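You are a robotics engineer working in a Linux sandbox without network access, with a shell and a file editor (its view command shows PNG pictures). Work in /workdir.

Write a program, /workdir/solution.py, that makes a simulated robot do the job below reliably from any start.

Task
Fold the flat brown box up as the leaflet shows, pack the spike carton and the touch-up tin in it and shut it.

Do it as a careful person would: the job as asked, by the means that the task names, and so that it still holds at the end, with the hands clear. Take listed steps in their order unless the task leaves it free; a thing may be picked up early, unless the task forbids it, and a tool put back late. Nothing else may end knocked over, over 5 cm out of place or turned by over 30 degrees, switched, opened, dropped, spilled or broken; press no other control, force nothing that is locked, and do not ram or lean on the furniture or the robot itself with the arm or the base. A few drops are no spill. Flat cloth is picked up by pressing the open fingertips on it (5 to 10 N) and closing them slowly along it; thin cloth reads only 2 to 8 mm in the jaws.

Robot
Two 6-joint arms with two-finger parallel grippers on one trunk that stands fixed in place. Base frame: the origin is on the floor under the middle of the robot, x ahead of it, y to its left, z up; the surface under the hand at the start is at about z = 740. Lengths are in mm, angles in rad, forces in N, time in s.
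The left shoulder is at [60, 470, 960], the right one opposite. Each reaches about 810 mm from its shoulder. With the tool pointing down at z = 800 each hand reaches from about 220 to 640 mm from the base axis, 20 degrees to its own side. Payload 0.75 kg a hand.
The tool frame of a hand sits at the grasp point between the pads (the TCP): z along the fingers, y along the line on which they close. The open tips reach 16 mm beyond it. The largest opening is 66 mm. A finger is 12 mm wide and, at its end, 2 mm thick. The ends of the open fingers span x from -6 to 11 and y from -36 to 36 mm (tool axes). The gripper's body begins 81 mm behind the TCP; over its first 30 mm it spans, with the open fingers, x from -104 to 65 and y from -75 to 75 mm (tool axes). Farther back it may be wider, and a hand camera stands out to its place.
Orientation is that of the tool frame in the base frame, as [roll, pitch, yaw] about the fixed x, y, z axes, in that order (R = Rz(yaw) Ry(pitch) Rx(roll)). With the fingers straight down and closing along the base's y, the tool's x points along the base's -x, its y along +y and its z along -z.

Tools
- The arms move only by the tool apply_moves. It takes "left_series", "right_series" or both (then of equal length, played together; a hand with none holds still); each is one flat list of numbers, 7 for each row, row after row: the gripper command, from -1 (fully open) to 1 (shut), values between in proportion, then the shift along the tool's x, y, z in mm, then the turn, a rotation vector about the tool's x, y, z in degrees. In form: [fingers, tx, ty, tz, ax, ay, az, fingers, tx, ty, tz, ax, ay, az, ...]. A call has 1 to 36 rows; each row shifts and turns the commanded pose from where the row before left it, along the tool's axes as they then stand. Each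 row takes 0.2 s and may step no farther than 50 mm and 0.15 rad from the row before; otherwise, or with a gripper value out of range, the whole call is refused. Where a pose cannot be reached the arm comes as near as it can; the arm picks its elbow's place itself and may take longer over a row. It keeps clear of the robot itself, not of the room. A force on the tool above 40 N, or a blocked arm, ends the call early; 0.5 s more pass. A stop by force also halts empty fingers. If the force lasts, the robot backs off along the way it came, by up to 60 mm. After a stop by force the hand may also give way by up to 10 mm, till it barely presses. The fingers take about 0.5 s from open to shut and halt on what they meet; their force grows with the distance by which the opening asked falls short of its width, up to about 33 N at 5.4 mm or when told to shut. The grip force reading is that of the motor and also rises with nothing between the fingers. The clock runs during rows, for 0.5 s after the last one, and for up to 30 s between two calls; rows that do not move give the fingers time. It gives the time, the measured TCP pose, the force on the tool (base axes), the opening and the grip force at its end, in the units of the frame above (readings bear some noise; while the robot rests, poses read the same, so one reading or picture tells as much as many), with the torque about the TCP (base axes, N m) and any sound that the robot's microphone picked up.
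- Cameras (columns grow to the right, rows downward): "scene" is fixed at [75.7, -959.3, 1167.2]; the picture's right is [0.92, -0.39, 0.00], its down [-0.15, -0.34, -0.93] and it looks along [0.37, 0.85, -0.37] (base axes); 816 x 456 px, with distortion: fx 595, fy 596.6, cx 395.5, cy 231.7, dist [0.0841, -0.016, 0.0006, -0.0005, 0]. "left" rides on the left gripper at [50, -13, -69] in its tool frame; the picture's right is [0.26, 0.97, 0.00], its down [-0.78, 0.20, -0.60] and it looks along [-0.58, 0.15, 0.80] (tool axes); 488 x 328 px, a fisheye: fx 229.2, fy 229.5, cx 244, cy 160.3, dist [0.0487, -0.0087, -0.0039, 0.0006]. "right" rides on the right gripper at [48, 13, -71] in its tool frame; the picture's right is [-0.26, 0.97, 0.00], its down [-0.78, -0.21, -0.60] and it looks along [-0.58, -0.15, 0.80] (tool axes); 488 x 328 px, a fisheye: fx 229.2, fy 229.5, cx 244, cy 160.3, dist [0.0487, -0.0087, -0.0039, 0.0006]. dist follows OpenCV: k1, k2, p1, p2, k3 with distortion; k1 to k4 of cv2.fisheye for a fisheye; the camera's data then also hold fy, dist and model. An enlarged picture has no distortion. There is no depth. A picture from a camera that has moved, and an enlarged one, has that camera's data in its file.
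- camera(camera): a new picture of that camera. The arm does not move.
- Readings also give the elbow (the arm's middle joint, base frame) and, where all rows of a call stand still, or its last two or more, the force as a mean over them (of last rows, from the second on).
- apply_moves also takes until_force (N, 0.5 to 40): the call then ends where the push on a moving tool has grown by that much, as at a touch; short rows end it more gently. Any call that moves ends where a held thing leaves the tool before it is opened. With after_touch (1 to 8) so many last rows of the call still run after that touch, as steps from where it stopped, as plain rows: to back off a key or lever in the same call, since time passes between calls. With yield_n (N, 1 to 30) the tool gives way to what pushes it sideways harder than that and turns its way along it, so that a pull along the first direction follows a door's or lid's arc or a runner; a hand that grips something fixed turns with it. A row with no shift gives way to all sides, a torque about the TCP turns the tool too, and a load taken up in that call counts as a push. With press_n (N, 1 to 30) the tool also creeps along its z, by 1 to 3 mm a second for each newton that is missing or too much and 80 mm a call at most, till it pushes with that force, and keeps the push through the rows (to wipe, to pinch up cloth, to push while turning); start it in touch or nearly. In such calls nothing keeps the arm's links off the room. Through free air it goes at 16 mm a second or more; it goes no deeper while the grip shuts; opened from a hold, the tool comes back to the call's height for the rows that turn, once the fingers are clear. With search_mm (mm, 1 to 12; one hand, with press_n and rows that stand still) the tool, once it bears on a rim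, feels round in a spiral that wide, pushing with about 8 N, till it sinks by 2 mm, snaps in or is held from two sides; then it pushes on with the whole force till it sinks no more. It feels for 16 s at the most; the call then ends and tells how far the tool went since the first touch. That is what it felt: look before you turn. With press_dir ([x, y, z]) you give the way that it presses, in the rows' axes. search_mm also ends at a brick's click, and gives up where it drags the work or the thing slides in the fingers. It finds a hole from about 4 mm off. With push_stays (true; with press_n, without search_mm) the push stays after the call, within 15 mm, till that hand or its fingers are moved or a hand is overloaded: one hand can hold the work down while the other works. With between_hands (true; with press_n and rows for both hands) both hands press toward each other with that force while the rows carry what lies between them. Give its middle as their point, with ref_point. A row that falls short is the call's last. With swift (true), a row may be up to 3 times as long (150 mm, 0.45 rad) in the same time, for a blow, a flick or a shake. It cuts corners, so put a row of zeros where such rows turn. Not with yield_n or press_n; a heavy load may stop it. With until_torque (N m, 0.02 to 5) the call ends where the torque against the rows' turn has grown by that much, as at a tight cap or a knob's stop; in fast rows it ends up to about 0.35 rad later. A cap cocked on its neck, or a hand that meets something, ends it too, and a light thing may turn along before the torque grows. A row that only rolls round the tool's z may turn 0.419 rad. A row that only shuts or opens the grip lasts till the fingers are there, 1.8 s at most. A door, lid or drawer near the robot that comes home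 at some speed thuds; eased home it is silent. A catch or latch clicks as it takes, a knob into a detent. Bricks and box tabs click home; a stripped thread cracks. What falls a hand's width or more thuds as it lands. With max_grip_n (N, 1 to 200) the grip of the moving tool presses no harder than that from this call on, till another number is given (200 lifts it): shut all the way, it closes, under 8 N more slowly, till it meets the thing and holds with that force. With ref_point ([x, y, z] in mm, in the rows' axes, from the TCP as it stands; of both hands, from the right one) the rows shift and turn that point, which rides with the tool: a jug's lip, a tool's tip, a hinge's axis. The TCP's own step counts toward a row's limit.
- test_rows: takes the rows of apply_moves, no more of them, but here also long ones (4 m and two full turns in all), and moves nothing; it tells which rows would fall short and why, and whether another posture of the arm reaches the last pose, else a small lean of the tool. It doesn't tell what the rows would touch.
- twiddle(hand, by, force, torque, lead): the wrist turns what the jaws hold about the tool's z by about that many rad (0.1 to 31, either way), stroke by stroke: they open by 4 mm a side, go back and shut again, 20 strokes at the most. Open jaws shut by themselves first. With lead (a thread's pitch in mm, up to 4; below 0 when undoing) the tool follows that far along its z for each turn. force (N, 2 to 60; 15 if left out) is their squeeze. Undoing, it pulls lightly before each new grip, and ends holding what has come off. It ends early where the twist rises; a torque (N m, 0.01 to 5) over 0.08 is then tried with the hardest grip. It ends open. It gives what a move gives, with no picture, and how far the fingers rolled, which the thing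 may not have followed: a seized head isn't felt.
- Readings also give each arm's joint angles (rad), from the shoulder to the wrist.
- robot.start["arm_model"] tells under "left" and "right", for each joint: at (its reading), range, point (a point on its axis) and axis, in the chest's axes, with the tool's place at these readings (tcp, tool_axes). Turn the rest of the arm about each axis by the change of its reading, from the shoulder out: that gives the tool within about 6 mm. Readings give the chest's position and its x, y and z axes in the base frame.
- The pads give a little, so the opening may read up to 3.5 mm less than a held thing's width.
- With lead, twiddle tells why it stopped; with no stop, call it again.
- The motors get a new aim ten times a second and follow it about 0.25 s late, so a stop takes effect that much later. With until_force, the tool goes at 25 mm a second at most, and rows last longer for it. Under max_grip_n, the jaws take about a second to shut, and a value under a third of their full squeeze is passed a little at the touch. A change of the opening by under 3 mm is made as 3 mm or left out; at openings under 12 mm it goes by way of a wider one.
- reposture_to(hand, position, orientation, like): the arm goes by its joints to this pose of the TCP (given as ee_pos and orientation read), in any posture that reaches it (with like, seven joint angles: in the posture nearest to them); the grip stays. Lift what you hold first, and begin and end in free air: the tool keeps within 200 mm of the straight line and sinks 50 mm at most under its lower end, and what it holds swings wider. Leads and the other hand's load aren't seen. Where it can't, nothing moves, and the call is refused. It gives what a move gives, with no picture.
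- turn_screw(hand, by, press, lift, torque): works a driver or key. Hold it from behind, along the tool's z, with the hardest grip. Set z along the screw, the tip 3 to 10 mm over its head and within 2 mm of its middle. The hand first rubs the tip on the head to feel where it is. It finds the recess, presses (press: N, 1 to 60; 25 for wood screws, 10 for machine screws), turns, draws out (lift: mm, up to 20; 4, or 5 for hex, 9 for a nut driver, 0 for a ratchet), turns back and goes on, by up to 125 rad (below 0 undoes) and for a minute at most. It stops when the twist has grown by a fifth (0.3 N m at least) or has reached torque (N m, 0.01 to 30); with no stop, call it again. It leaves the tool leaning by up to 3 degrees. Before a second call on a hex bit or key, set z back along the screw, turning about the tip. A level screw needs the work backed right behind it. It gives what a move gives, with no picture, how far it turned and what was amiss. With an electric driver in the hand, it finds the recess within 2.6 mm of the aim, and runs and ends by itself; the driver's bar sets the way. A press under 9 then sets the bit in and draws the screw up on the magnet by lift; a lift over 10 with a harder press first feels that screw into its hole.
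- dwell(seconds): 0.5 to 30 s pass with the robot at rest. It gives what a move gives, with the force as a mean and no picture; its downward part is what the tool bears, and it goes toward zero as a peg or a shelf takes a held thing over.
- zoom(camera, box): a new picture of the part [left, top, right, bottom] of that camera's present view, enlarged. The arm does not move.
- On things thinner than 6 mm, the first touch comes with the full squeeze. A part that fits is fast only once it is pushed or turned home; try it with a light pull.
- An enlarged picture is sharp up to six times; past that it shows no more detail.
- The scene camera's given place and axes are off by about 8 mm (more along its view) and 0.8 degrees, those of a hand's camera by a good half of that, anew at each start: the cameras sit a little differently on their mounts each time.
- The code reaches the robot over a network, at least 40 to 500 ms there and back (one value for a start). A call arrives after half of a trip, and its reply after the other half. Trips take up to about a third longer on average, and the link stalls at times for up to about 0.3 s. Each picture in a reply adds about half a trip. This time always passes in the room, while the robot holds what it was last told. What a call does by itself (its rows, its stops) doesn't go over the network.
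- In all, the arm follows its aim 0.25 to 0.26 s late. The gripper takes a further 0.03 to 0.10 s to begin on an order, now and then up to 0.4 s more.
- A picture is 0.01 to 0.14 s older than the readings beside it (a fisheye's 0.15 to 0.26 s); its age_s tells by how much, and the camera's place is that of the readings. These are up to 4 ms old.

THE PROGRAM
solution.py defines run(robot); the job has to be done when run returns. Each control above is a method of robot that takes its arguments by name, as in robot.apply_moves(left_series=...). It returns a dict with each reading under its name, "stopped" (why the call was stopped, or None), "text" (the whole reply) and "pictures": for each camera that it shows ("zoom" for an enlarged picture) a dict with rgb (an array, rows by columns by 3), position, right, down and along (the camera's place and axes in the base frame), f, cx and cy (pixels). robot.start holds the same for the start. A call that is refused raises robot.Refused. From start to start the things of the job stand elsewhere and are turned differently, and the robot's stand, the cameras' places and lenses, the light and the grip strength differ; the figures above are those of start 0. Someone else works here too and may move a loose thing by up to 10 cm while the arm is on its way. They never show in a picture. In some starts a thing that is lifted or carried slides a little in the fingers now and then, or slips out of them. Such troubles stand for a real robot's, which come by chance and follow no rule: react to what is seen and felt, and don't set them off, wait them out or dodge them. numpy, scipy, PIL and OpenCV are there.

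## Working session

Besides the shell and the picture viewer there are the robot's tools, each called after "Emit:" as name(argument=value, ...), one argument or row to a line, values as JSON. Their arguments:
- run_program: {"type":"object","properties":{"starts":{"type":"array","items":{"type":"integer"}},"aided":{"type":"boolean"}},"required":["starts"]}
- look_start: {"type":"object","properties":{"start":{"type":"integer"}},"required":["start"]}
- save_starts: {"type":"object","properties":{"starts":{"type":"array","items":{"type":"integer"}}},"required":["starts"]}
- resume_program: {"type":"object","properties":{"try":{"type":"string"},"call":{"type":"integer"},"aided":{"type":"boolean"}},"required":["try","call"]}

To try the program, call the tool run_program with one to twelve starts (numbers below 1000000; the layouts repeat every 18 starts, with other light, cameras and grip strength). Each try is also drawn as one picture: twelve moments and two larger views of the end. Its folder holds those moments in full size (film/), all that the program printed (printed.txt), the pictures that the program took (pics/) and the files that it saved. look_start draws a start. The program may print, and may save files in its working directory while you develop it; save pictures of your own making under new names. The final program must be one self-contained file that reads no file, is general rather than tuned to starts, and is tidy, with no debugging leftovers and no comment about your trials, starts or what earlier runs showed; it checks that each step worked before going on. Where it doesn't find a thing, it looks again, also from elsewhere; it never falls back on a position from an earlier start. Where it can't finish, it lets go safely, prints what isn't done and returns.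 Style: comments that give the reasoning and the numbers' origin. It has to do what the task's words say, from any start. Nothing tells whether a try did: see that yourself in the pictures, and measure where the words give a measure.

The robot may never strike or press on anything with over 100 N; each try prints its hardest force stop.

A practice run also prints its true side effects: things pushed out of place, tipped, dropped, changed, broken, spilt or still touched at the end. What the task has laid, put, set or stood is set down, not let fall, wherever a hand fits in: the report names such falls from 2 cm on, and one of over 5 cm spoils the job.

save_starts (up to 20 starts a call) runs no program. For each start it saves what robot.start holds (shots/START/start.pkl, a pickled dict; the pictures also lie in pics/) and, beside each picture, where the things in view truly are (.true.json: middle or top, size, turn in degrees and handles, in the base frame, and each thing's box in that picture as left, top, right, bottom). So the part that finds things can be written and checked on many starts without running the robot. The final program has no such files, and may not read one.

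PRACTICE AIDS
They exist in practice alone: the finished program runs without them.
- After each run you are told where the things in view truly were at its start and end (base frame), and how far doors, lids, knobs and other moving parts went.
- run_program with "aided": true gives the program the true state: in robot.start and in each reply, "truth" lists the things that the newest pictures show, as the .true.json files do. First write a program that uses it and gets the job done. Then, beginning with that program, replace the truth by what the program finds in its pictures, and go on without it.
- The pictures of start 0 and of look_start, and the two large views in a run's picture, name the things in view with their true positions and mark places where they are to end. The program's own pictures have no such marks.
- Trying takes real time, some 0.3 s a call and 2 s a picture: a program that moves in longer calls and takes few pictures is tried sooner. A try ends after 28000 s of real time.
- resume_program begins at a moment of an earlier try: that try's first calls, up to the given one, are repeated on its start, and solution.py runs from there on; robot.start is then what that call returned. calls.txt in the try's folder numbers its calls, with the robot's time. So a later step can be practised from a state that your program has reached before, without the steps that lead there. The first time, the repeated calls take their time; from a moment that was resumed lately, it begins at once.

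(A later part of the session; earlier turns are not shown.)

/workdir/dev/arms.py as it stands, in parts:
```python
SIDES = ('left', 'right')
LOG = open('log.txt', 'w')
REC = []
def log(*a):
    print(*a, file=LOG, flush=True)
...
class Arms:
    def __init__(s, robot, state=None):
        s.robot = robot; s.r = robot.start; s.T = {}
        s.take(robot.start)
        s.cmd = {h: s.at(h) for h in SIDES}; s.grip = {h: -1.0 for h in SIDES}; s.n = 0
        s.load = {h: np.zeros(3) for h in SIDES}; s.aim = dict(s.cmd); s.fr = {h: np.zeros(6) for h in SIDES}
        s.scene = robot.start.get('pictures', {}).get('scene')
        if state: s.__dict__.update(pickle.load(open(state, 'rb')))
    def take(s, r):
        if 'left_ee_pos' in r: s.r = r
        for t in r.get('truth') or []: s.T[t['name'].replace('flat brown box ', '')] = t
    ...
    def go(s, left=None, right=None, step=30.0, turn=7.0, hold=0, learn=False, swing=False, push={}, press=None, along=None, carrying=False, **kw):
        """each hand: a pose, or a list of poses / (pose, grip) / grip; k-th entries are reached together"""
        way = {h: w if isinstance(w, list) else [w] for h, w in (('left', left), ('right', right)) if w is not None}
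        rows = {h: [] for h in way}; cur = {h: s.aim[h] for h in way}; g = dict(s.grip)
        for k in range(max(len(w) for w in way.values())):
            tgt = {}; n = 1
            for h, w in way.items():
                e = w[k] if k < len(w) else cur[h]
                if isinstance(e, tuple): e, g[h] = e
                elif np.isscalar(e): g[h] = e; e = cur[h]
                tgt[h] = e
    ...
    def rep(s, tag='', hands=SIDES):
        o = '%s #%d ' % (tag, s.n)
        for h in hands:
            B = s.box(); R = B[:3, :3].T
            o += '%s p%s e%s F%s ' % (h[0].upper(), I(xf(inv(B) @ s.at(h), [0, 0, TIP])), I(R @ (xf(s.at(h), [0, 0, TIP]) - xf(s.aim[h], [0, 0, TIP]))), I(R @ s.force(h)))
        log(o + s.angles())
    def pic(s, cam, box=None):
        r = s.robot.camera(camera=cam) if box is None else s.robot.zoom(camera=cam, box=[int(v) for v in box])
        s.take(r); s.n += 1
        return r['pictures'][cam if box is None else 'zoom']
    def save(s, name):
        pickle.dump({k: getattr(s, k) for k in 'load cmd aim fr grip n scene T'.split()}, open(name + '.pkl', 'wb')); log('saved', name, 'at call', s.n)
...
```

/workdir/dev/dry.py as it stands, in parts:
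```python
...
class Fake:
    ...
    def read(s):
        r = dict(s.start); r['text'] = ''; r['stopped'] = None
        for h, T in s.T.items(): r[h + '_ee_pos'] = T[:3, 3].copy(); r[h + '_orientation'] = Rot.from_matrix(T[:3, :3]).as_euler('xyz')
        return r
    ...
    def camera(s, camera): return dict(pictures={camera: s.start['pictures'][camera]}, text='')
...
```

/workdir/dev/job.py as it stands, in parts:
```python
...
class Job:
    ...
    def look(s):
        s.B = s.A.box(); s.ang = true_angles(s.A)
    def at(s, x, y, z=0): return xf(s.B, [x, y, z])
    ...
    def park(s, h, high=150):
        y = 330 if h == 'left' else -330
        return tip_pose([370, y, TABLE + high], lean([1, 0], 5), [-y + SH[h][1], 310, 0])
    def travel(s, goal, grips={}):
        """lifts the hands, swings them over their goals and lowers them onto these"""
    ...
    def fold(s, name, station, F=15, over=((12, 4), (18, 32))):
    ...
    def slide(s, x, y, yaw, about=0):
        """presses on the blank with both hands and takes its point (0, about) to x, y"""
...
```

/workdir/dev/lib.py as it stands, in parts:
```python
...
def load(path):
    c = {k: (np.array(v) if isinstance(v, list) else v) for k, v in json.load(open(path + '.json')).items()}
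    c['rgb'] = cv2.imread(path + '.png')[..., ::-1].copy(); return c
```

```bash
cd /workdir/dev; cat job.py; echo ------; cat e18.py; echo -----; cat e21.py; echo ----; cat e22.py; cat mk.sh show.sh last.sh rec.py
```

```text
UPV = np.array([0, 0, 1.])
def rise(T, dz): return moved(T, [0, 0, dz])
def jaws(w): return 1 - 2 * w / 66
def width(g): return 33 * (1 - g)
def cs(deg): return np.cos(np.radians(deg)), np.sin(np.radians(deg))
class Trouble(Exception): pass
def clear(S, pts):
    return (cdist(S[:, :3], pts) - S[:, 3:]).min() if len(pts) else 99.0
LEANS = [(0, 0)] + [(t, a) for t in (12, 24, 36, 44) for a in range(0, 360, 30)]
def give(h, T, F):
    """how far the soft arm gives way under the force F at its fingertip"""
    J = jac(h, joints(h, T), TIP)[:3]
    return np.linalg.norm(J @ (J.T @ F / STIFF)) / 1000
def poker(h, tips, swept=None, pts=(), floor=-1e9, leans=LEANS, skip=0):
    """best fixed orientation for a shut hand whose tip has to visit these points"""
    best = (floor, None); tips = np.array(tips, float)
    for tilt, az in leans:
        z = lean(cs(az), tilt); plain = frame(z, np.cross(tips[0] - SH[h], -UPV))
        if min(ease(h, pose(plain, p - TIP * z)) for p in tips) - tilt / 12 < best[0]: continue
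        for r in range(0, 360, 30):
            R = plain @ rot(UPV, r); Ts = [pose(R, p - TIP * z) for p in tips]; cost = tilt / 12 + min(r, 360 - r) / 90
            m = min(min(ease(h, T) for T in Ts), 35)
            if m - cost < best[0]: continue
            S = [body(h, T, 0) for T in Ts]; m = min(m, min(room(k) for k in S))
            if swept is not None and m - cost > best[0]: m = min(m, min(gap(k, u) for k, u in zip(S, swept)) - 10)
            if m - cost > best[0]: m = min([m] + [clear(k[skip:], u) + 12 for k, u in zip(S, pts)])
            if m - cost > best[0]: best = (m - cost, R)
    return best
class Job:
    def __init__(s, robot, state=None):
        s.A = Arms(robot, state); s.look()
    def look(s):
        s.B = s.A.box(); s.ang = true_angles(s.A)
    def at(s, x, y, z=0): return xf(s.B, [x, y, z])
    def tip(s, h): return xf(s.A.at(h), [0, 0, TIP])
    def err(s, h): return s.tip(h) - xf(s.A.aim[h], [0, 0, TIP])
    def go(s, **kw):
        why = s.A.go(**kw)
        if why: raise Trouble(why)
    # ---- planning
    def pair(s, options, spots, pts, load=None):
        """options: (cost, key poses with openings, anything). Picks hand, option and the other hand's hold."""
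        ranked = []
        for cost, keys, what in options:
            for h in SIDES:
                m = min(min(ease(h, T) for T, w in keys), 35)
                if np.abs(np.diff([ik(h, T)[4] for T, w in keys])).max() > 150: continue
                if m > -10 and load is not None: m = min(m, 72 - give(h, keys[0][0], load))
                if m < -10: continue
                S = [body(h, T, w) for T, w in keys]
                ranked.append((min(m, min(room(k) for k in S)) - cost, h, np.vstack(S), what))
        ranked.sort(key=lambda c: -c[0]); best = (-15, None)
        for m, h, S, what in ranked[:12]:
            if m <= best[0]: break
            for cost, p in spots(what):
                k, R = poker(OTHER[h], [p], [S], [pts], best[0] + cost)
                if R is not None and min(m, k - cost) > best[0]: best = (min(m, k - cost), (h, what, pose(R, p - TIP * R[:, 2])))
        return best
    def free(s, path, pts):
        """least clearance along a list of {hand: pose} moved through in joint space"""
        worst = 99; w = {h: width(s.A.grip[h]) for h in SIDES}
        for a, b in zip(path, path[1:]):
            Q = {h: (joints(h, a[h]), joints(h, b[h])) for h in SIDES}
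            for t in np.linspace(0, 1, 9)[1:]:
                S = {h: body(h, fk(h, Q[h][0] + t * (Q[h][1] - Q[h][0])), w[h]) for h in SIDES}
                worst = min(worst, gap(*S.values()) - 5, *[min(room(k), clear(k, pts), k[0, 2] - TABLE - 30) for h, k in S.items() if a[h] is not b[h]])
        return worst
    def park(s, h, high=150):
        y = 330 if h == 'left' else -330
        return tip_pose([370, y, TABLE + high], lean([1, 0], 5), [-y + SH[h][1], 310, 0])
    def travel(s, goal, grips={}):
        """lifts the hands, swings them over their goals and lowers them onto these"""
        A = s.A; pts = card(s.B, s.ang); top = max(pts[:, 2].max() if len(pts) else 0, TABLE + 25) + 30
        over = lambda T: rise(T, max(0, top + TIP + 14 - T[2, 3]))
        a = {h: over(A.aim[h]) if h in goal else A.aim[h] for h in SIDES}; b = {h: over(goal[h]) if h in goal else a[h] for h in SIDES}
        s.go(**{h: a[h] for h in goal}, push={h: [0, 0, 0] for h in goal}, step=20)
        A.grip.update(grips)
        P = {h: over(s.park(h)) if h in goal else a[h] for h in SIDES}; mix = lambda l, r: {'left': l['left'], 'right': r['right']}
        ways = [[a, b], [a, mix(b, a), b], [a, mix(a, b), b], [a, mix(P, a), mix(P, b), b], [a, mix(a, P), mix(b, P), b], [a, P, b]]
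        best = (-1e9, None)
        for way in ways:
            m = s.free(way, pts)
            if m > best[0]: best = (m, way)
            if m > 8: break
        if best[0] < 5: log('   tight travel %.0f' % best[0])
        s.go(**{h: [w[h] for w in best[1][1:]] for h in goal}, swing=True, step=40)
        s.go(**goal, step=20, learn=True)
    # ---- steps
    def across(s, name, u, side, flip):
        """poses of an open hand whose outer finger works across the crease of this panel"""
        par, H, d, _ = PANELS[name]; d = np.array([*d, 0.]); F = s.B @ placed(s.ang)[par]
        F = pose(s.B[:3, :3], [*xf(F, [*H, 0])[:2], TABLE]); a = np.cross(d, UPV)
        def L(out, z, tilt=12, w=66, skew=0 if name == 'front' else 11):
            Rs = rot(d, side)
            return F @ finger(u * a + out * d + [0, 0, z], Rs @ lean(-d[:2], tilt), d + np.sign(side) * cs(skew)[1] * a, flip, w)
        L.d = F[:3, :3] @ d; L.spot = lambda back, aside=0: xf(F, (u + aside) * a - back * d + [0, 0, 3]); L.name = (u, side, flip)
        return L
    def plan_fold(s, name):
        R = DEPTH[name[:4]]; options = []
        for u in (-20, 0, 20) if name[0] == 'w' else (-36, 0, 36):
            for side in (-24, -12, 0, 12, 24):
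                for flip in (1, -1):
                    L = s.across(name, u, side, flip)
                    options.append((abs(side) / 5, [(L(R + 10, 0), 66), (L(0.6 * R, 0.8 * R), 66), (L(-10, 0.8 * R, 22, 45), 45), (L(-0.6 * R, 0.4 * R, 30, 25), 25)], L))
        pts = np.vstack([card(s.B, {**s.ang, name: t}) for t in (90, 135)])
        return s.pair(options, lambda L: [(0, L.spot(80)), (1, L.spot(100)), (3, L.spot(95, 15)), (3, L.spot(95, -15))], pts, 15 * L.d)
    def hold(s, o, N):
        s.go(**{o: s.A.aim[o]}, press=3, along=-UPV, hold=6)
        s.go(**{o: [s.A.aim[o]] * 6}, press=N, along=-UPV, hold=6)
    def release(s, o):
        A = s.A
        s.go(**{o: [A.aim[o]] * 2}, push={o: A.load[o] * UPV})
        s.go(**{o: [rise(A.aim[o], k) for k in (1, 2, 3, 4, 6, 8)]}, push={o: [0, 0, 0]})
        s.go(**{o: rise(A.aim[o], 30)}, step=10, learn=True)
    def grab_edge(s, h, L, R, Hd, F, down):
        """holder down, the worker's outer finger slid along the table onto the edge"""
        o = OTHER[h]; A = s.A
        s.travel({h: L(R + 12, 18), o: rise(Hd, 22)}, {h: -1, o: 1})
        s.hold(o, down)
        level = lambda: s.tip(h)[2] - xf(L(R, 0), [0, 0, TIP])[2]
        s.go(**{h: A.aim[h]}, press=4, along=-UPV, hold=12); z = level(); log('   table at %.1f' % z)
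        s.go(**{h: rise(L(R - 1, 0), z)}, press=3, along=-UPV, push={h: -0.45 * F * L.d}, step=1.5, hold=2); A.rep('edge')
        z = level(); M = lambda *k, **kw: rise(L(*k, **kw), z); log('   table at %.1f' % z)
        s.go(**{h: M(R - 3, 0), o: A.aim[o]}, push={h: -F * L.d, o: A.load[o] + 0.5 * F * L.d}, step=0.5, hold=1)
        return M
    def fold(s, name, station, F=15, over=((12, 4), (18, 32))):
        A = s.A; R = DEPTH[name[:4]]; m, plan = s.ready(lambda: s.plan_fold(name), station, 7)
        h, L, Hd = plan; o = OTHER[h]; d = L.d; log('== fold', name, 'margin %.0f' % m, h, L.name)
        M = s.grab_edge(h, L, R, Hd, F, 24); A.rep('push')
        arc = lambda t, r, lead=0, **k: M(r * cs(t)[0], r * cs(t)[1] + lead, **k)
        c, n = cs(35)
        s.go(**{h: [arc(t, R - k, 2) for t, k in ((2, 4), (5, 5), (8, 6), (11, 7), (14, 8), (17, 9), (20, 9), (24, 9), (28, 9), (33, 9), (39, 8), (46, 6))]}, push={h: -F * (c * d + n * UPV) + 5 * UPV}, step=2.6, hold=3); A.rep('lifted', [h])
        s.go(**{h: arc(50, R + 2, 4)}, push={h: -2 * d}, step=2)
        s.go(**{h: M(R + 14, 30)}, push={h: [0, 0, 0]}, step=10, learn=True)
        s.go(**{h: M(R + 10, 5)}, step=10); A.rep('set', [h])
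        if A.T[TRUE[name]]['now'] < 12: raise Trouble('slipped')
        r = R - 14
        s.go(**{h: [arc(t, r) for t in range(15, 76, 10)]}, push={h: -4 * d}, step=10)
        ws = [(t, float(np.interp(t, [85, 125], [66, 25]))) for t in range(85, 136, 10)]
        K = lambda t, w: (arc(t, r, tilt=np.interp(t, [75, 135], [12, 30]), w=w), jaws(w))
        s.go(**{h: [K(*k) for k in ws]}, push={h: 5 * unit(-UPV - d)}, step=10); A.rep('135', [h])
        for N, rows in over:
            s.go(**{h: [A.aim[h]] * 3}, press=N, along=-UPV - 0.5 * d, hold=rows); A.rep('over %d' % N, [h])
        s.go(**{h: [K(*k) for k in ws[:1:-1]]}, push={h: [0, 0, 0]}, step=5)
        s.go(**{h: [K(*ws[1]), (M(26, r + 4), -1), M(26, 75)]}, step=10, learn=True)
        s.release(o); A.rep('rest', [h])
        s.look()
    def plan_ear(s, name):
        sx = 1 if name[-1] == 'R' else -1; sy = -1 if name[0] == 'f' else 1; options = []
        for flip in (1, -1):
            def P(t, inward=0, flip=flip):
                c, n = cs(t); u = np.array([-sx * n, sy * c, 0]); c, n = cs(max(t, -6)); across = np.array([sx * c, sy * n, 0])
                return s.B @ tip_pose([sx * (86.5 - inward), sy * 78.3, 24] + 34 * u, -UPV, flip * across)
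            options.append((0, [(P(t), 20) for t in (-27, 30, 65, 100, 141)], P))
        spots = [(0, s.at(-sx * 25, -sy * 40, 3)), (1, s.at(0, -sy * 55, 3)), (2, s.at(-sx * 25, -sy * 60, 3))]
        return s.pair(options, lambda P: spots, card(s.B, s.ang, skip=[name]))
    def ear(s, name, station):
        A = s.A; m, plan = s.ready(lambda: s.plan_ear(name), station, 8)
        h, P, Hd = plan; o = OTHER[h]; log('== ear', name, 'margin %.0f' % m, h)
        s.travel({h: P(-27), o: rise(Hd, 22)}, {h: -1, o: 1}); s.hold(o, 20)
        s.go(**{h: [(P(-18), jaws(30)), (P(-6), 1)]}, hold=2); A.rep('grip %.1f' % A.r[h + '_gripper_width'])
        s.go(**{h: [P(t, 3 * (t > 60)) for t in range(1, 142, 7)]}, turn=8, hold=22); A.rep('over', [h])
        s.go(**{h: [P(t, 6) for t in range(134, 83, -7)] + [jaws(26)]}, turn=8, hold=2)
        s.release(o); A.rep('rest', []); s.look()
    def plan_front(s):
        options = []
        for u in (-10, 0, 10):
            for side in (-20, -10, 0, 10, 20):
                for flip in (1, -1):
                    L = s.across('front', u, side, flip)
                    keys = [(121, 0, 22, 66), (81, 50, 22, 66), (124, 6, 30, 66), (33, 52, 24, 60), (-30, 57, 20, 45), (85, 105, 40, 50), (90, 37, 40, 50), (7, 37, 40, 50), (2, 10, 0, 30)]
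                    options.append((abs(side) / 4 + abs(u) / 4, [(L(*k), k[3]) for k in keys], L))
        pts = card(s.B, {**s.ang, 'front': 90})
        return s.pair(options, lambda L: [(0, L.spot(100)), (1, L.spot(100, 30)), (1, L.spot(100, -30))], pts)
    def steps(s, h, tag, way, **kw):
        for w in way: s.go(**{h: [w]}, **kw); s.A.rep(tag, [h])
    def front(s, station):
        A = s.A; m, plan = s.ready(s.plan_front, station, 8)
        h, L, Hd = plan; o = OTHER[h]; d = L.d; log('== front', 'margin %.0f' % m, h, L.name)
        s.travel({h: L(119, 18, 22), o: rise(Hd, 22)}, {h: -1, o: 1})
        s.hold(o, 22)
        s.go(**{h: A.aim[h]}, press=4, along=-UPV, hold=12); z = s.tip(h)[2] - xf(L(107, 0, 22), [0, 0, TIP])[2]
        M = lambda *k, **kw: rise(L(*k, **kw), z); log('   table at %.1f' % z)
        K = lambda *keys: [(M(*k), jaws(k[3])) for k in keys]
        s.go(**{h: M(106, 0, 22)}, press=3, along=-UPV, push={h: -2 * d}, step=1.5, hold=2); A.rep('edge')
        s.go(**{h: A.aim[h]}, press=5, along=-d, hold=4); A.rep('push')
        s.go(**{h: rise(A.aim[h], 68)}, press=5, along=-d, push={h: 2 * UPV}, step=2); A.rep('lift', [h])
        s.go(**{h: A.aim[h]}, press=5, along=-d, hold=14); A.rep('held', [h])
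        s.go(**{h: [M(104, 50, 22), M(120, 30, 22), M(124, 6, 30)]}, push={h: [0, 0, 0]}, step=12); A.rep('set', [h])
        if A.T['inner wall']['centre'][2] < 746: raise Trouble('slipped')
        s.steps(h, 'up', K((100, 6, 30, 66), (84, 10, 30, 66), (68, 19, 30, 66), (50, 32, 28, 66), (33, 52, 24, 60), (20, 72, 22, 50), (4, 80, 20, 45)), push={h: -3 * d}, step=6)
        s.steps(h, 'break', K((-6, 80, 20, 45), (-14, 77, 20, 45), (-22, 72, 20, 45)), push={h: -7 * d - 3 * UPV}, step=4)
        s.steps(h, 'break', K((-28, 64, 20, 45), (-30, 57, 20, 45)), push={h: -2 * d - 8 * UPV}, step=4, hold=6)
        look(A, s.at(0, -60, 40), 110)
        s.steps(h, 'back', K((-20, 56, 20, 45), (-10, 56, 20, 45)), push={h: 2 * d - 8 * UPV}, step=4, hold=6)
        s.go(**{h: [M(0, 75, 20, 45), M(25, 95, 20, 45), M(25, 115, 20, 45), M(85, 105, 40, 50), (M(95, 60, 40, 50), jaws(50)), M(90, 37, 40, 50)]}, push={h: [0, 0, 0]}, step=14); A.rep('back', [h])
        A.save('s3'); s.roll(h, M, d)
    def roll(s, h, M, d):
        A = s.A; K = lambda *keys: [(M(*k), jaws(k[3])) for k in keys]
        s.steps(h, 'roll', K(*[(k, 37, 40, 50) for k in (50, 30, 18, 9)]), push={h: -3 * d - 1 * UPV}, step=6)
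        s.steps(h, 'tilt', K((7, 34, 30, 50), (6, 31, 20, 50)), push={h: -2 * d - 4 * UPV}, step=4, turn=4)
        s.steps(h, 'down', K((4, 26, 12, 42), (3, 18, 5, 36), (3, 8, 0, 32), (3, 6, 0, 24), (2, 6, 0, 16)), push={h: -1 * d - 5 * UPV}, step=3, turn=4)
        s.go(**{h: [1]}, push={h: -2 * d}, hold=6); A.rep('shut %.1f' % A.r[h + '_gripper_width'], [h])
        look(A, s.at(0, -60, 40), 110)
        s.go(**{h: [jaws(40)]}, push={h: [0, 0, 0]}, hold=3); A.rep('open', [h])
        A.save('s4')
        s.look()
    def slide(s, x, y, yaw, about=0):
        """presses on the blank with both hands and takes its point (0, about) to x, y"""
        A = s.A; to = box_pose(x, y, yaw + (0 if s.B[0, 0] > 0 else 180)) @ pose(np.eye(3), [0, -about, 0])
        mid = pose(np.eye(3), [0, 70, 0]); at = lambda t: between(s.B @ mid, to @ mid, t) @ inv(mid)
        Bs = [at(t) for t in (0, 0.5, 1)]; best = (-15, None)
        a, b = ('right', 'left') if s.B[0, 0] > 0 else ('left', 'right')
        ys = [(u, v) for u in (-110, -30, 20) for v in (110, 170, 230) if 190 < v - u < 290 and (u > -80 or s.ang.get('front', 0) < 5)]
        for choice in [{a: u, b: v} for u, v in ys] + [{h: u} for h in SIDES for u in (0, 200)]:
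            got = {}; m = 35 if len(choice) == 2 else -2; S = None
            for h, p in choice.items():
                tips = [xf(B, [0, p, 3]) for B in Bs]; k, R = poker(h, tips, S, [card(B, s.ang) for B in Bs], best[0])
                m = min(m, k)
                if R is None or m <= best[0]: break
                got[h] = (p, R); S = [body(h, pose(R, t - TIP * R[:, 2]), 0) for t in tips]
            else: best = (m, got)
        if not best[1]: raise Trouble('cannot slide')
        got = best[1]; log('== slide', I(to[:2, 3]), 'margin %.0f' % best[0], {h: g[0] for h, g in got.items()})
        P = lambda h, B: pose(got[h][1], xf(B, [0, got[h][0], 3]) - TIP * got[h][1][:, 2])
        s.travel({h: rise(P(h, s.B), 22) if h in got else s.park(h) for h in SIDES}, {h: 1 for h in got})
        s.go(**{h: rise(P(h, s.B), 12) for h in got}, step=5)
        s.go(**{h: A.aim[h] for h in got}, press=3, hold=5)
        s.go(**{h: [A.aim[h]] * 3 for h in got}, press=PRESS, hold=4)
        off = {h: s.err(h) * [1, 1, 0] + (A.aim[h] - P(h, s.B))[:3, 3] for h in got}
        way = lambda h: P(h, to)[:3, 3] - P(h, s.B)[:3, 3]
        s.go(**{h: [moved(P(h, at(t)), off[h]) for t in np.linspace(0, 1, 6)[1:]] for h in got}, push={h: 3 * unit(way(h) + 1e-6) for h in got}, step=8, press=PRESS)
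        lag = {h: -s.err(h) * [1, 1, 0] for h in got}
        if max(np.linalg.norm(v) for v in lag.values()) > 4: s.go(**{h: moved(A.aim[h], lag[h]) for h in got}, step=4, hold=2, press=PRESS)
        here = {h: moved(A.aim[h], s.err(h)) for h in got}
        s.go(**{h: [rise(here[h], k) for k in (2, 4, 8)] for h in got}, push={h: [0, 0, 0] for h in got}, step=14)
        s.go(**{h: rise(here[h], 40) for h in got}, step=14, learn=True); A.rep('slid', [])
        s.look()
    def ready(s, plan, station, need=3):
        """slides the blank to the station unless the step is in easy reach where it lies"""
        got = plan()
        for _ in range(3):
            x, y, yaw, about = station; R = s.B[:3, :3] * np.sign(s.B[0, 0])
            there = np.linalg.norm(s.at(0, about)[:2] - (x, y)) < 7 and abs(np.degrees(np.arctan2(R[1, 0], R[0, 0])) - yaw) < 2.5
            if got[0] >= need or there: break
            s.slide(*station); got = plan()
        if not got[1]: raise Trouble('out of reach')
        return got
PRESS = 8
DEPTH = {'side': 53, 'wing': 46.5, 'flap': 46}
def box_pose(x, y, yaw): return pose(rot(UPV, yaw), [x, y, TABLE])
------
def run(robot):
    try: work(robot)
    except (Trouble, RuntimeError) as e: log('TROUBLE', e)
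def work(robot):
    J = Job(robot); A = J.A
    near, far = ('L', 'R') if J.B[0, 0] > 0 else ('R', 'L')
    J.fold('side' + near, (415, -85, 9, 0))
    J.fold('side' + far, (370, -125, 4, 0))
    A.save('s1')
    for n in ('bear' + near, 'bear' + far, 'fear' + near, 'fear' + far): J.ear(n, (372, -3, 0, 0))
    look(A, J.at(0, 0, 30), 130)
    A.save('s2')
    J.front((380, -20, 0, 0))
-----
def run(robot):
    try: work(robot)
    except (Trouble, RuntimeError) as e: log('TROUBLE', e)
def work(robot):
    J = Job(robot, '/workdir/dev/s5.pkl'); A = J.A; s = J
    st = (405, -88, 0, 211)
    s.slide(*st)
    s.fold('wingR', st, 16, ((6, 4), (9, 4), (12, 20)))
    s.fold('wingL', st, 16, ((6, 4), (9, 4), (12, 20)))
    s.fold('flap', st, 17, ((6, 4), (9, 4), (12, 4), (16, 24)))
    s.travel({h: s.park(h) for h in SIDES}, {h: -1 for h in SIDES}); A.rep('end', [])
    look(A, s.at(0, 150, 20), 130)
    A.save('s6')
----
def run(robot):
    try: work(robot)
    except (Trouble, RuntimeError) as e: log('TROUBLE', e)
def work(robot):
    J = Job(robot, '/workdir/dev/s1.pkl'); A = J.A; s = J
    h, o = 'right', 'left'
    M = s.across('sideL', 36, 24, -1); d = M.d; r = 42
    arc = lambda t, r, lead=0, **k: M(r * cs(t)[0], r * cs(t)[1] + lead, **k)
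    K = lambda t: (arc(t, r, tilt=np.interp(t, [75, 135], [12, 30]), w=float(np.interp(t, [85, 125], [66, 25]))), jaws(float(np.interp(t, [85, 125], [66, 25]))))
    for top, F, hold in ((140, 7, 15), (140, 7, 15), (150, 12, 15), (160, 20, 15), (165, 25, 30)):
        c, n = cs(top - 10)
        s.go(**{h: [K(t) for t in range(85, 141, 10)] + [K(top)]}, push={h: F * (c * UPV - n * d)}, step=8, hold=hold); A.rep('over %d %d' % (top, F), [h])
        if top == 160: look(A, s.at(-60, 0, 20), 90)
        s.go(**{h: [K(t) for t in range(135, 70, -10)] + [M(22, r + 4)]}, push={h: [0, 0, 0]}, step=8); A.rep('rest', [])
    robot.dwell(seconds=20); s.go(**{h: [M(24, r + 4)]}); A.rep('later', [])
#!/bin/bash
cd /workdir/dev; cat "$@" > ../solution.py; python3 -m py_compile ../solution.py
#!/bin/bash
/workdir/dev/last.sh ${1:-1} 2 800 2>&1 | sed -E 's/,74[12]\) y/)/; s/ t0//' | sed -E "s/ (${X:-NONE})=-?[0-9]+//g"
#!/bin/bash
# last.sh [n runs] [cols] [width]: logs of the newest runs and montage of their pictures
ds=$(ls -d /workdir/runs/*/ | sort | tail -${1:-1}); f=""
for d in $ds; do echo $d; cat $d/log.txt | cut -c1-${W:-220}; grep -A30 Traceback $d/printed.txt; f="$f $(ls $d/pics/*.png | grep -v /000_)"; done
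[ -n "$(echo $f)" ] && python3 /workdir/dev/mont.py ${2:-3} ${3:-520} $f
"""rec.py RUN FROM TO: measured tips, commanded offsets and the true box per call"""
exec(open('/workdir/dev/lib.py').read())
import glob
R=pickle.load(open(glob.glob('/workdir/runs/%s*/rec.pkl'%sys.argv[1])[-1],'rb'))
for n,cmd,aim,r in R:
    if int(sys.argv[2])<=n<=int(sys.argv[3]):
        b=[t for t in r.get('truth') or [] if t['name']=='flat brown box']; o='%d '%n
        for h in SIDES:
            T=pose(Rot.from_euler('xyz',r[h+'_orientation']).as_matrix(),r[h+'_ee_pos']); p=xf(T,[0,0,16])
            o+='%s %s c%s F%s '%(h[0],I(p-[0,0,740]),I(xf(cmd[h],[0,0,16])-p),I(r[h+'_ft_force']))
        print(o,(I(b[0]['centre']),b[0]['yaw']) if b else '')
```

View /workdir/start0/pics/000_scene.png

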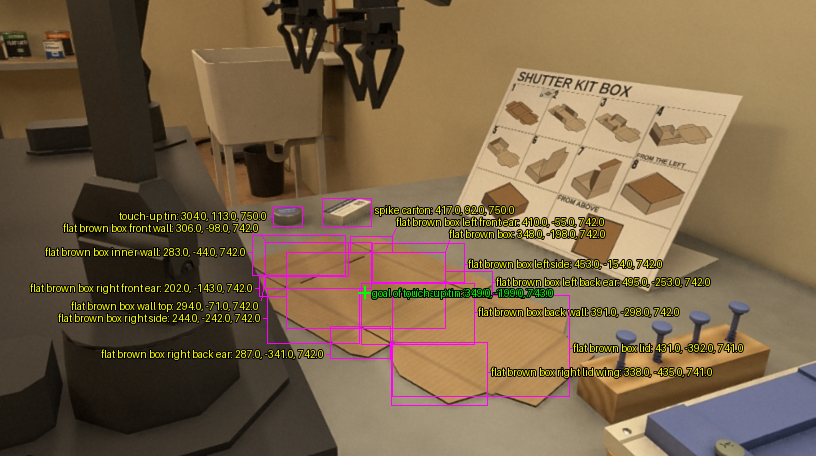

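```bash
cd /workdir; X='LBE|RBE|FW|IW|WT|LFE|RFE|LS|RS' dev/show.sh; cat runs/053*/calls.txt | tail -30
```

```text
/workdir/runs/053_start3/
== slide (405,123) margin 34 {'left': 20, 'right': 230}
slid #180 box(407,113)180 
== slide (405,123) margin 35 {'left': 20, 'right': 230}
slid #190 box(404,123)180 
== fold wingR margin 5 right (0, -12, 1)
   table at 0.1
edge #197 L p(-22,224,11) e(1,-5,-1) F(4,-7,30) R p(95,233,8) e(4,8,0) F(10,6,2) box(403,126)179 
   table at -0.1
push #198 L p(-21,225,11) e(-4,-6,0) F(-11,1,26) R p(96,233,10) e(1,9,2) F(21,4,3) box(405,127)-180 RLW=2 
lifted #199 R p(42,244,56) e(-38,20,17) F(2,2,-1) box(405,127)-180 RLW=41 
set #202 R p(110,227,10) e(2,3,-3) F(2,4,2) box(405,127)-180 RLW=41 
135 #204 R p(47,227,29) e(-2,0,0) F(2,-4,4) box(405,127)-180 RLW=146 
over 6 #205 R p(45,233,21) e(0,5,0) F(4,1,6) box(405,127)-180 RLW=161 
over 9 #206 R p(42,236,15) e(0,8,0) F(8,5,14) box(405,127)-180 RLW=172 
over 12 #207 R p(42,236,15) e(0,8,0) F(8,2,13) box(405,127)-180 RLW=172 
rest #212 R p(79,225,90) e(2,0,7) F(0,-1,-4) box(404,128)180 RLW=102 
== fold wingL margin 8 right (20, 24, 1)
   table at -1.2
edge #220 L p(0,244,5) e(5,-7,0) F(6,-11,31) R p(-99,253,7) e(0,3,0) F(-13,0,5) box(401,132)180 RLW=102 
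   table at -1.2
push #221 L p(-1,244,5) e(4,-7,0) F(13,0,29) R p(-93,251,7) e(3,1,1) F(-22,0,-4) box(401,132)180 LLW=1 RLW=102 
lifted #222 R p(-44,225,30) e(35,-24,-8) F(-15,-9,-8) box(403,131)180 LLW=12 RLW=102 
set #225 R p(-109,250,11) e(-2,0,-1) F(-2,-1,2) box(403,131)180 LLW=12 RLW=102 
TROUBLE slipped
196 479.0 s apply_moves
197 482.0 s apply_moves
198 483.9 s apply_moves
199 489.1 s apply_moves
200 491.0 s apply_moves
201 492.5 s apply_moves
202 493.9 s apply_moves
203 496.4 s apply_moves
204 498.3 s apply_moves
205 500.4 s apply_moves
206 502.6 s apply_moves
207 508.0 s apply_moves
208 510.1 s apply_moves
209 512.4 s apply_moves
210 513.5 s apply_moves
211 515.5 s apply_moves
212 516.9 s apply_moves
213 518.7 s apply_moves
214 527.0 s apply_moves
215 531.7 s apply_moves
216 533.5 s apply_moves
217 535.6 s apply_moves
218 538.8 s apply_moves
219 542.1 s apply_moves
220 545.1 s apply_moves
221 547.0 s apply_moves
222 552.2 s apply_moves
223 554.2 s apply_moves
224 555.9 s apply_moves
225 557.2 s apply_moves
```

```bash
cd /workdir/dev; python3 - <<'E'
import re
s=open('arms.py').read()
s=s.replace("""        if state: s.__dict__.update(pickle.load(open(state, 'rb')))""","""        if isinstance(state, tuple):
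            import glob
            s.__dict__.update(pickle.load(open(glob.glob('/workdir/runs/%s*/states.pkl' % state[0])[-1], 'rb'))[state[1]])
        elif state: s.__dict__.update(pickle.load(open(state, 'rb')))
        s.take(robot.start)""")
s=s.replace("""        way = {h: w if isinstance(w, list)""","""        s.mark()
        way = {h: w if isinstance(w, list)""")
s=s.replace("""    def save(s, name):""","""    def mark(s):
        STATES[s.n] = {k: (dict(v) if k != 'scene' and isinstance(v, dict) else v) for k in 'load cmd aim fr grip n scene T'.split() for v in [getattr(s, k)]}
        pickle.dump(STATES, open('states.pkl', 'wb'))
    def save(s, name):""")
s=s.replace("REC = []","REC = []; STATES = {}")
s=s.replace("""        r = s.robot.camera(camera=cam) if box""","""        s.mark()
        r = s.robot.camera(camera=cam) if box""")
s=s.replace("""        o = '%s #%d ' % (tag, s.n)""","""        o = '%s #%d ' % (tag, s.n); s.mark()""")
open('arms.py','w').write(s)
s=open('job.py').read()
s=s.replace("['now'] < 12: raise","['now'] < 7: raise")
open('job.py','w').write(s)
E
cat > e21.py <<'E'
def run(robot):
    try: work(robot)
    except (Trouble, RuntimeError) as e: log('TROUBLE', e)
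def work(robot):
    J = Job(robot, '/workdir/dev/s5.pkl'); A = J.A; s = J
    st = (405, -88, 0, 211)
    s.slide(*st)
    s.fold('wingR', st, 14, ((6, 4), (9, 16)))
    s.fold('wingL', st, 14, ((6, 4), (9, 16)))
    s.fold('flap', st, 15, ((6, 4), (9, 4), (12, 20)))
    s.travel({h: s.park(h) for h in SIDES}, {h: -1 for h in SIDES}); A.rep('end', [])
    look(A, s.at(0, 150, 20), 130)
    A.save('s6')
E
./mk.sh base.py arms.py geo.py job.py e21.py; cat ../shots/3/pics/000_scene.true.json | head -c 2500
```

```text
{"time_s": 0.0, "things": [{"name": "flat brown box", "centre": [442.0, 9.0, 742.0], "size": [173.0, 163.0, 3.0], "yaw": -164.0, "tilt": 0, "foot_top_z": [740.0, 743.0], "box": [328, 248, 461, 305]}, {"name": "spike carton", "centre": [620.0, 271.0, 750.0], "size": [95.0, 50.0, 20.0], "yaw": 24.0, "tilt": 0, "foot_top_z": [740.0, 760.0], "box": [129, 306, 223, 342]}, {"name": "flat brown box inside", "top": [442.0, 8.0, 743.0], "size": [146.0, 126.0], "yaw": -164.0}, {"name": "touch-up tin", "centre": [347.0, 264.0, 750.0], "size": [54.0, 54.0, 21.0], "yaw": 120.0, "tilt": 0, "foot_top_z": [740.0, 761.0], "box": [347, 354, 397, 399]}, {"name": "flat brown box right side", "centre": [333.0, -23.0, 742.0], "moves": "turns", "axis": [-0.28, 0.96, 0.0], "pivot": [359.0, -15.0, 742.0], "now": -0.0, "shut_open": [90.0, 0.0], "box": [451, 256, 493, 308]}, {"name": "flat brown box right front ear", "centre": [303.0, 81.0, 742.0], "handles": [[301.0, 103.0, 742.0]], "moves": "turns", "axis": [0.96, 0.28, 0.0], "pivot": [311.0, 52.0, 742.0], "now": -0.0, "shut_open": [90.0, 0.0], "box": [449, 303, 489, 330]}, {"name": "flat brown box right back ear", "centre": [364.0, -126.0, 742.0], "handles": [[375.0, -146.0, 742.0]], "moves": "turns", "axis": [-0.96, -0.28, 0.0], "pivot":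 [355.0, -98.0, 742.0], "now": -0.0, "shut_open": [90.0, 0.0], "box": [462, 241, 493, 258]}, {"name": "flat brown box inner wall", "centre": [395.0, 170.0, 742.0], "handles": [[389.0, 187.0, 742.0]], "moves": "turns", "axis": [0.96, 0.28, 0.0], "pivot": [402.0, 145.0, 742.0], "now": 0.0, "shut_open": [90.0, 0.0], "box": [307, 315, 444, 350]}, {"name": "flat brown box wall top", "centre": [403.0, 142.0, 742.0], "moves": "turns", "axis": [0.96, 0.28, 0.0], "pivot": [404.0, 138.0, 742.0], "now": -0.0, "shut_open": [90.0, 0.0], "box": [317, 313, 445, 327]}, {"name": "flat brown box front wall", "centre": [411.0, 113.0, 742.0], "moves": "turns", "axis": [0.96, 0.28, 0.0], "pivot": [419.0, 88.0, 742.0], "now": 0.0, "shut_open": [90.0, 0.0], "box": [315, 294, 451, 326]}, {"name": "flat brown box back wall", "centre": [473.0, -94.0, 742.0], "moves": "turns", "axis": [-0.96, -0.28, 0.0], "pivot": [465.0, -69.0, 742.0], "now": -0.1, "shut_open": [90.0, 0.0], "box": [355, 236, 462, 255]}, {"name": "flat brown box right lid wing", "centre": [404.0, -225.0, 741.0], "handles": [[392.0, -242.0, 741.0]], "moves": "turns", "axis": [-0.28, 0.96, 0.0], "pivot": [423.0, -217.0, 741.0], "now": -0.0, "shut_open": [90.
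```

Emit:
resume_program(
  try="050_start3",
  call=170,
  aided=true,
)

```text
start 3: the program ran to its end; ended at 644 s after 90 calls; force stops 0; side effects: none; picture: runs/054_start3/film.png
truly, at the start (base frame, mm): flat brown box middle [442.0, 9.0, 742.0], turned -164.0 degrees; spike carton middle [620.0, 271.0, 750.0], turned 24.0 degrees; flat brown box inside top [442.0, 8.0, 743.0], turned -164.0 degrees; touch-up tin middle [347.0, 264.0, 750.0], turned 120.0 degrees; flat brown box right side middle [333.0, -23.0, 742.0], turned to -0.0 degrees (shut 90.0, open 0.0); flat brown box right front ear middle [303.0, 81.0, 742.0], turned to -0.0 degrees (shut 90.0, open 0.0); flat brown box right back ear middle [364.0, -126.0, 742.0], turned to -0.0 degrees (shut 90.0, open 0.0); flat brown box inner wall middle [395.0, 170.0, 742.0], turned to 0.0 degrees (shut 90.0, open 0.0); flat brown box wall top middle [403.0, 142.0, 742.0], turned to -0.0 degrees (shut 90.0, open 0.0); flat brown box front wall middle [411.0, 113.0, 742.0], turned to 0.0 degrees (shut 90.0, open 0.0); flat brown box back wall middle [473.0, -94.0, 742.0], turned to -0.1 degrees (shut 90.0, open 0.0); flat brown box right lid wing middle [404.0, -225.0, 741.0], turned to -0.0 degrees (shut 90.0, open 0.0); flat brown box left front ear middle [520.0, 144.0, 742.0], turned to -0.0 degrees (shut 90.0, open 0.0); flat brown box left side middle [551.0, 41.0, 742.0], turned to -0.0 degrees (shut 90.0, open 0.0); flat brown box lid middle [502.0, -193.0, 741.0], turned to 0.1 degrees (shut 90.0, open 0.0); flat brown box left back ear middle [581.0, -62.0, 742.0], turned to -0.0 degrees (shut 90.0, open 0.0)
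truly, at the end (base frame, mm): flat brown box middle [401.0, 133.0, 742.0], turned 180.0 degrees; spike carton middle [620.0, 271.0, 750.0], turned 24.0 degrees; touch-up tin middle [347.0, 264.0, 750.0], turned 120.0 degrees; flat brown box wall top middle [401.0, 212.0, 794.0], turned to 94.7 degrees (shut 90.0, open 0.0); flat brown box front wall middle [401.0, 215.0, 768.0], turned to 89.5 degrees (shut 90.0, open 0.0); flat brown box inner wall middle [401.0, 208.0, 768.0], turned to 84.5 degrees (shut 90.0, open 0.0); blue spike middle [505.0, -447.0, 785.0], turned -77.0 degrees; flat brown box lid flap middle [400.0, -150.0, 763.0], turned to 101.7 degrees (shut 90.0, open 0.0); blue spike middle [555.0, -434.0, 785.0], turned -77.0 degrees; flat brown box right side middle [315.0, 133.0, 768.0], turned to 90.2 degrees (shut 90.0, open 0.0); flat brown box left side middle [488.0, 133.0, 768.0], turned to 90.2 degrees (shut 90.0, open 0.0); drilled block middle [579.0, -429.0, 760.0], turned -77.0 degrees; blue spike middle [604.0, -425.0, 785.0], turned -77.0 degrees; flat brown box right lid wing middle [322.0, -81.0, 762.0], turned to 99.6 degrees (shut 90.0, open 0.0); flat brown box lid middle [401.0, -78.0, 741.0], turned to 0.1 degrees (shut 90.0, open 0.0); flat brown box left lid wing middle [479.0, -82.0, 762.0], turned to 98.8 degrees (shut 90.0, open 0.0)
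truly, parts that move: flat brown box right side turns from 90 (shut) to 0 (open) degrees: -0 at the start, -0 to 90.3 on the way, 90.2 at the end; flat brown box right front ear turns from 90 (shut) to 0 (open) degrees: -0 at the start, -0 to 89.6 on the way, 89.6 at the end; flat brown box right back ear turns from 90 (shut) to 0 (open) degrees: -0 at the start, -0 to 80 on the way, 79.8 at the end; flat brown box inner wall turns from 90 (shut) to 0 (open) degrees: 0 at the start, 0 to 84.5 on the way, 84.5 at the end; flat brown box wall top turns from 90 (shut) to 0 (open) degrees: -0 at the start, -0 to 94.8 on the way, 94.7 at the end; flat brown box front wall turns from 90 (shut) to 0 (open) degrees: 0 at the start, 0 to 89.5 on the way, 89.5 at the end; flat brown box back wall turns from 90 (shut) to 0 (open) degrees: -0.1 at the start, -0.2 to 0.1 on the way, -0.1 at the end; flat brown box right lid wing turns from 90 (shut) to 0 (open) degrees: -0 at the start, -0 to 172 on the way, 99.6 at the end
```

```bash
cd /workdir; X='LBE|RBE|FW|IW|WT|LFE|RFE|LS|RS' dev/show.sh
```

```text
/workdir/runs/054_start3/
== slide (405,123) margin 34 {'left': 20, 'right': 230}
slid #180 box(407,112)180 
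== slide (405,123) margin 35 {'left': 20, 'right': 230}
slid #190 box(403,123)179 
== fold wingR margin 5 right (0, -12, 1)
   table at -0.1
edge #197 L p(-17,226,10) e(1,-3,-1) F(4,-6,32) R p(95,232,9) e(-1,10,0) F(9,5,2) box(403,125)179 RLW=1 
   table at 0.5
push #198 L p(-18,225,11) e(0,-3,0) F(-9,0,27) R p(94,231,9) e(0,10,1) F(20,7,2) box(403,124)179 RLW=2 
lifted #199 R p(63,231,53) e(-17,10,13) F(11,6,5) box(404,124)179 RLW=74 
set #202 R p(110,224,10) e(1,3,-3) F(1,4,3) box(404,124)179 RLW=38 
135 #204 R p(47,224,29) e(-3,-1,-1) F(1,-3,3) box(404,124)179 RLW=146 
over 6 #205 R p(44,230,21) e(0,5,0) F(4,-1,6) box(404,124)179 RLW=161 
over 9 #206 R p(42,232,15) e(0,8,0) F(5,3,10) box(404,124)179 RLW=172 
rest #211 R p(79,222,90) e(2,0,7) F(0,0,-5) box(403,125)179 RLW=100 
== fold wingL margin 9 right (20, 24, 1)
   table at -0.8
edge #219 L p(-1,243,7) e(3,-8,0) F(7,-11,29) R p(-99,253,7) e(-2,3,0) F(-13,-2,5) box(401,129)179 RLW=100 
   table at -1.0
push #220 L p(-1,243,7) e(3,-8,-1) F(13,-9,30) R p(-95,252,7) e(0,2,0) F(-25,-2,-3) box(401,129)179 RLW=100 
lifted #221 R p(-42,222,33) e(37,-27,-5) F(-8,-5,-4) box(402,128)179 LLW=11 RLW=100 
set #224 R p(-109,248,12) e(-2,-1,0) F(-2,0,2) box(403,128)179 LLW=11 RLW=100 
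135 #226 R p(-45,249,28) e(3,-3,0) F(7,5,5) box(403,128)179 LLW=139 RLW=100 
over 6 #227 R p(-42,248,22) e(3,-4,1) F(-4,-1,4) box(403,128)179 LLW=150 RLW=100 
over 9 #228 R p(-38,248,10) e(1,-4,1) F(-8,-2,12) box(403,128)179 LLW=172 RLW=100 
rest #233 R p(-78,247,82) e(-2,-3,0) F(-2,-2,-4) box(403,129)179 LLW=99 RLW=100 
== fold flap margin 18 right (36, -12, -1)
   table at -0.7
edge #241 L p(38,183,10) e(3,-7,-1) F(2,0,30) R p(48,303,7) e(10,-1,0) F(7,11,3) box(402,132)179 LLW=99 RLW=100 
   table at -0.5
push #242 L p(37,183,10) e(2,-8,0) F(0,-10,29) R p(47,302,8) e(9,0,1) F(4,25,2) box(402,132)179 LLW=99 LF=1 RLW=100 
lifted #243 R p(52,263,54) e(10,-24,16) F(0,5,2) box(401,133)180 LLW=99 LF=82 RLW=100 
set #246 R p(44,317,11) e(2,2,-1) F(4,4,2) box(401,133)180 LLW=99 LF=41 RLW=100 
135 #248 R p(43,252,29) e(5,-5,1) F(-2,0,5) box(401,133)180 LLW=99 LF=139 RLW=100 
over 6 #249 R p(43,252,21) e(5,-1,1) F(1,2,5) box(401,133)180 LLW=99 LF=150 RLW=100 
over 9 #250 R p(45,250,10) e(7,1,-1) F(4,6,9) box(401,133)180 LLW=99 LF=172 RLW=100 
over 12 #251 R p(44,250,10) e(7,1,-1) F(5,9,14) box(401,133)180 LLW=99 LF=172 RLW=100 
rest #256 R p(39,287,88) e(-3,2,6) F(-1,-1,-3) box(401,133)180 LLW=99 LF=102 RLW=100 
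end #259 box(401,133)180 LLW=99 LF=102 RLW=100 
saved s6 at call 260
```

View /tmp/m.png

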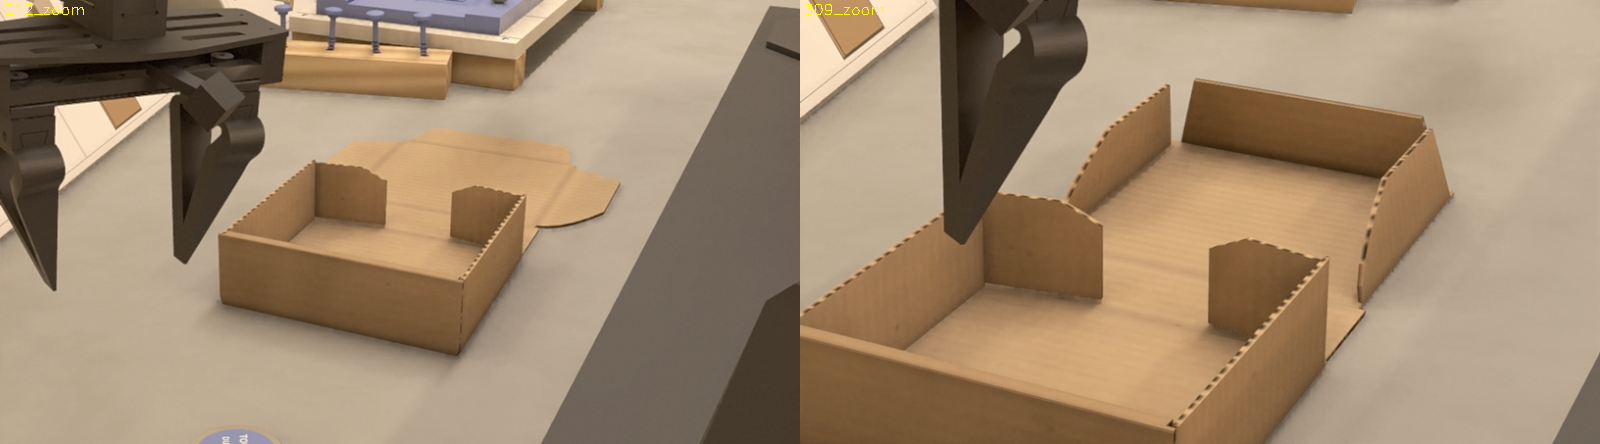

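```bash
cd /workdir; cp runs/054_start3/s6.pkl dev/; python3 - <<'E'
import json
for t in json.load(open('/workdir/shots/3/pics/000_scene.true.json'))['things']:
    if 'handles' in t or 'goal' in t['name']: print(t)
E
```

```text
{'name': 'flat brown box right front ear', 'centre': [303.0, 81.0, 742.0], 'handles': [[301.0, 103.0, 742.0]], 'moves': 'turns', 'axis': [0.96, 0.28, 0.0], 'pivot': [311.0, 52.0, 742.0], 'now': -0.0, 'shut_open': [90.0, 0.0], 'box': [449, 303, 489, 330]}
{'name': 'flat brown box right back ear', 'centre': [364.0, -126.0, 742.0], 'handles': [[375.0, -146.0, 742.0]], 'moves': 'turns', 'axis': [-0.96, -0.28, 0.0], 'pivot': [355.0, -98.0, 742.0], 'now': -0.0, 'shut_open': [90.0, 0.0], 'box': [462, 241, 493, 258]}
{'name': 'flat brown box inner wall', 'centre': [395.0, 170.0, 742.0], 'handles': [[389.0, 187.0, 742.0]], 'moves': 'turns', 'axis': [0.96, 0.28, 0.0], 'pivot': [402.0, 145.0, 742.0], 'now': 0.0, 'shut_open': [90.0, 0.0], 'box': [307, 315, 444, 350]}
{'name': 'flat brown box right lid wing', 'centre': [404.0, -225.0, 741.0], 'handles': [[392.0, -242.0, 741.0]], 'moves': 'turns', 'axis': [-0.28, 0.96, 0.0], 'pivot': [423.0, -217.0, 741.0], 'now': -0.0, 'shut_open': [90.0, 0.0], 'box': [460, 212, 490, 242]}
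{'name': 'flat brown box left front ear', 'centre': [520.0, 144.0, 742.0], 'handles': [[503.0, 163.0, 742.0]], 'moves': 'turns', 'axis': [0.96, 0.28, 0.0], 'pivot': [529.0, 117.0, 742.0], 'now': -0.0, 'shut_open': [90.0, 0.0], 'box': [284, 290, 326, 315]}
{'name': 'flat brown box left back ear', 'centre': [581.0, -62.0, 742.0], 'handles': [[577.0, -87.0, 742.0]], 'moves': 'turns', 'axis': [-0.96, -0.28, 0.0], 'pivot': [573.0, -33.0, 742.0], 'now': -0.0, 'shut_open': [90.0, 0.0], 'box': [325, 233, 361, 249]}
```

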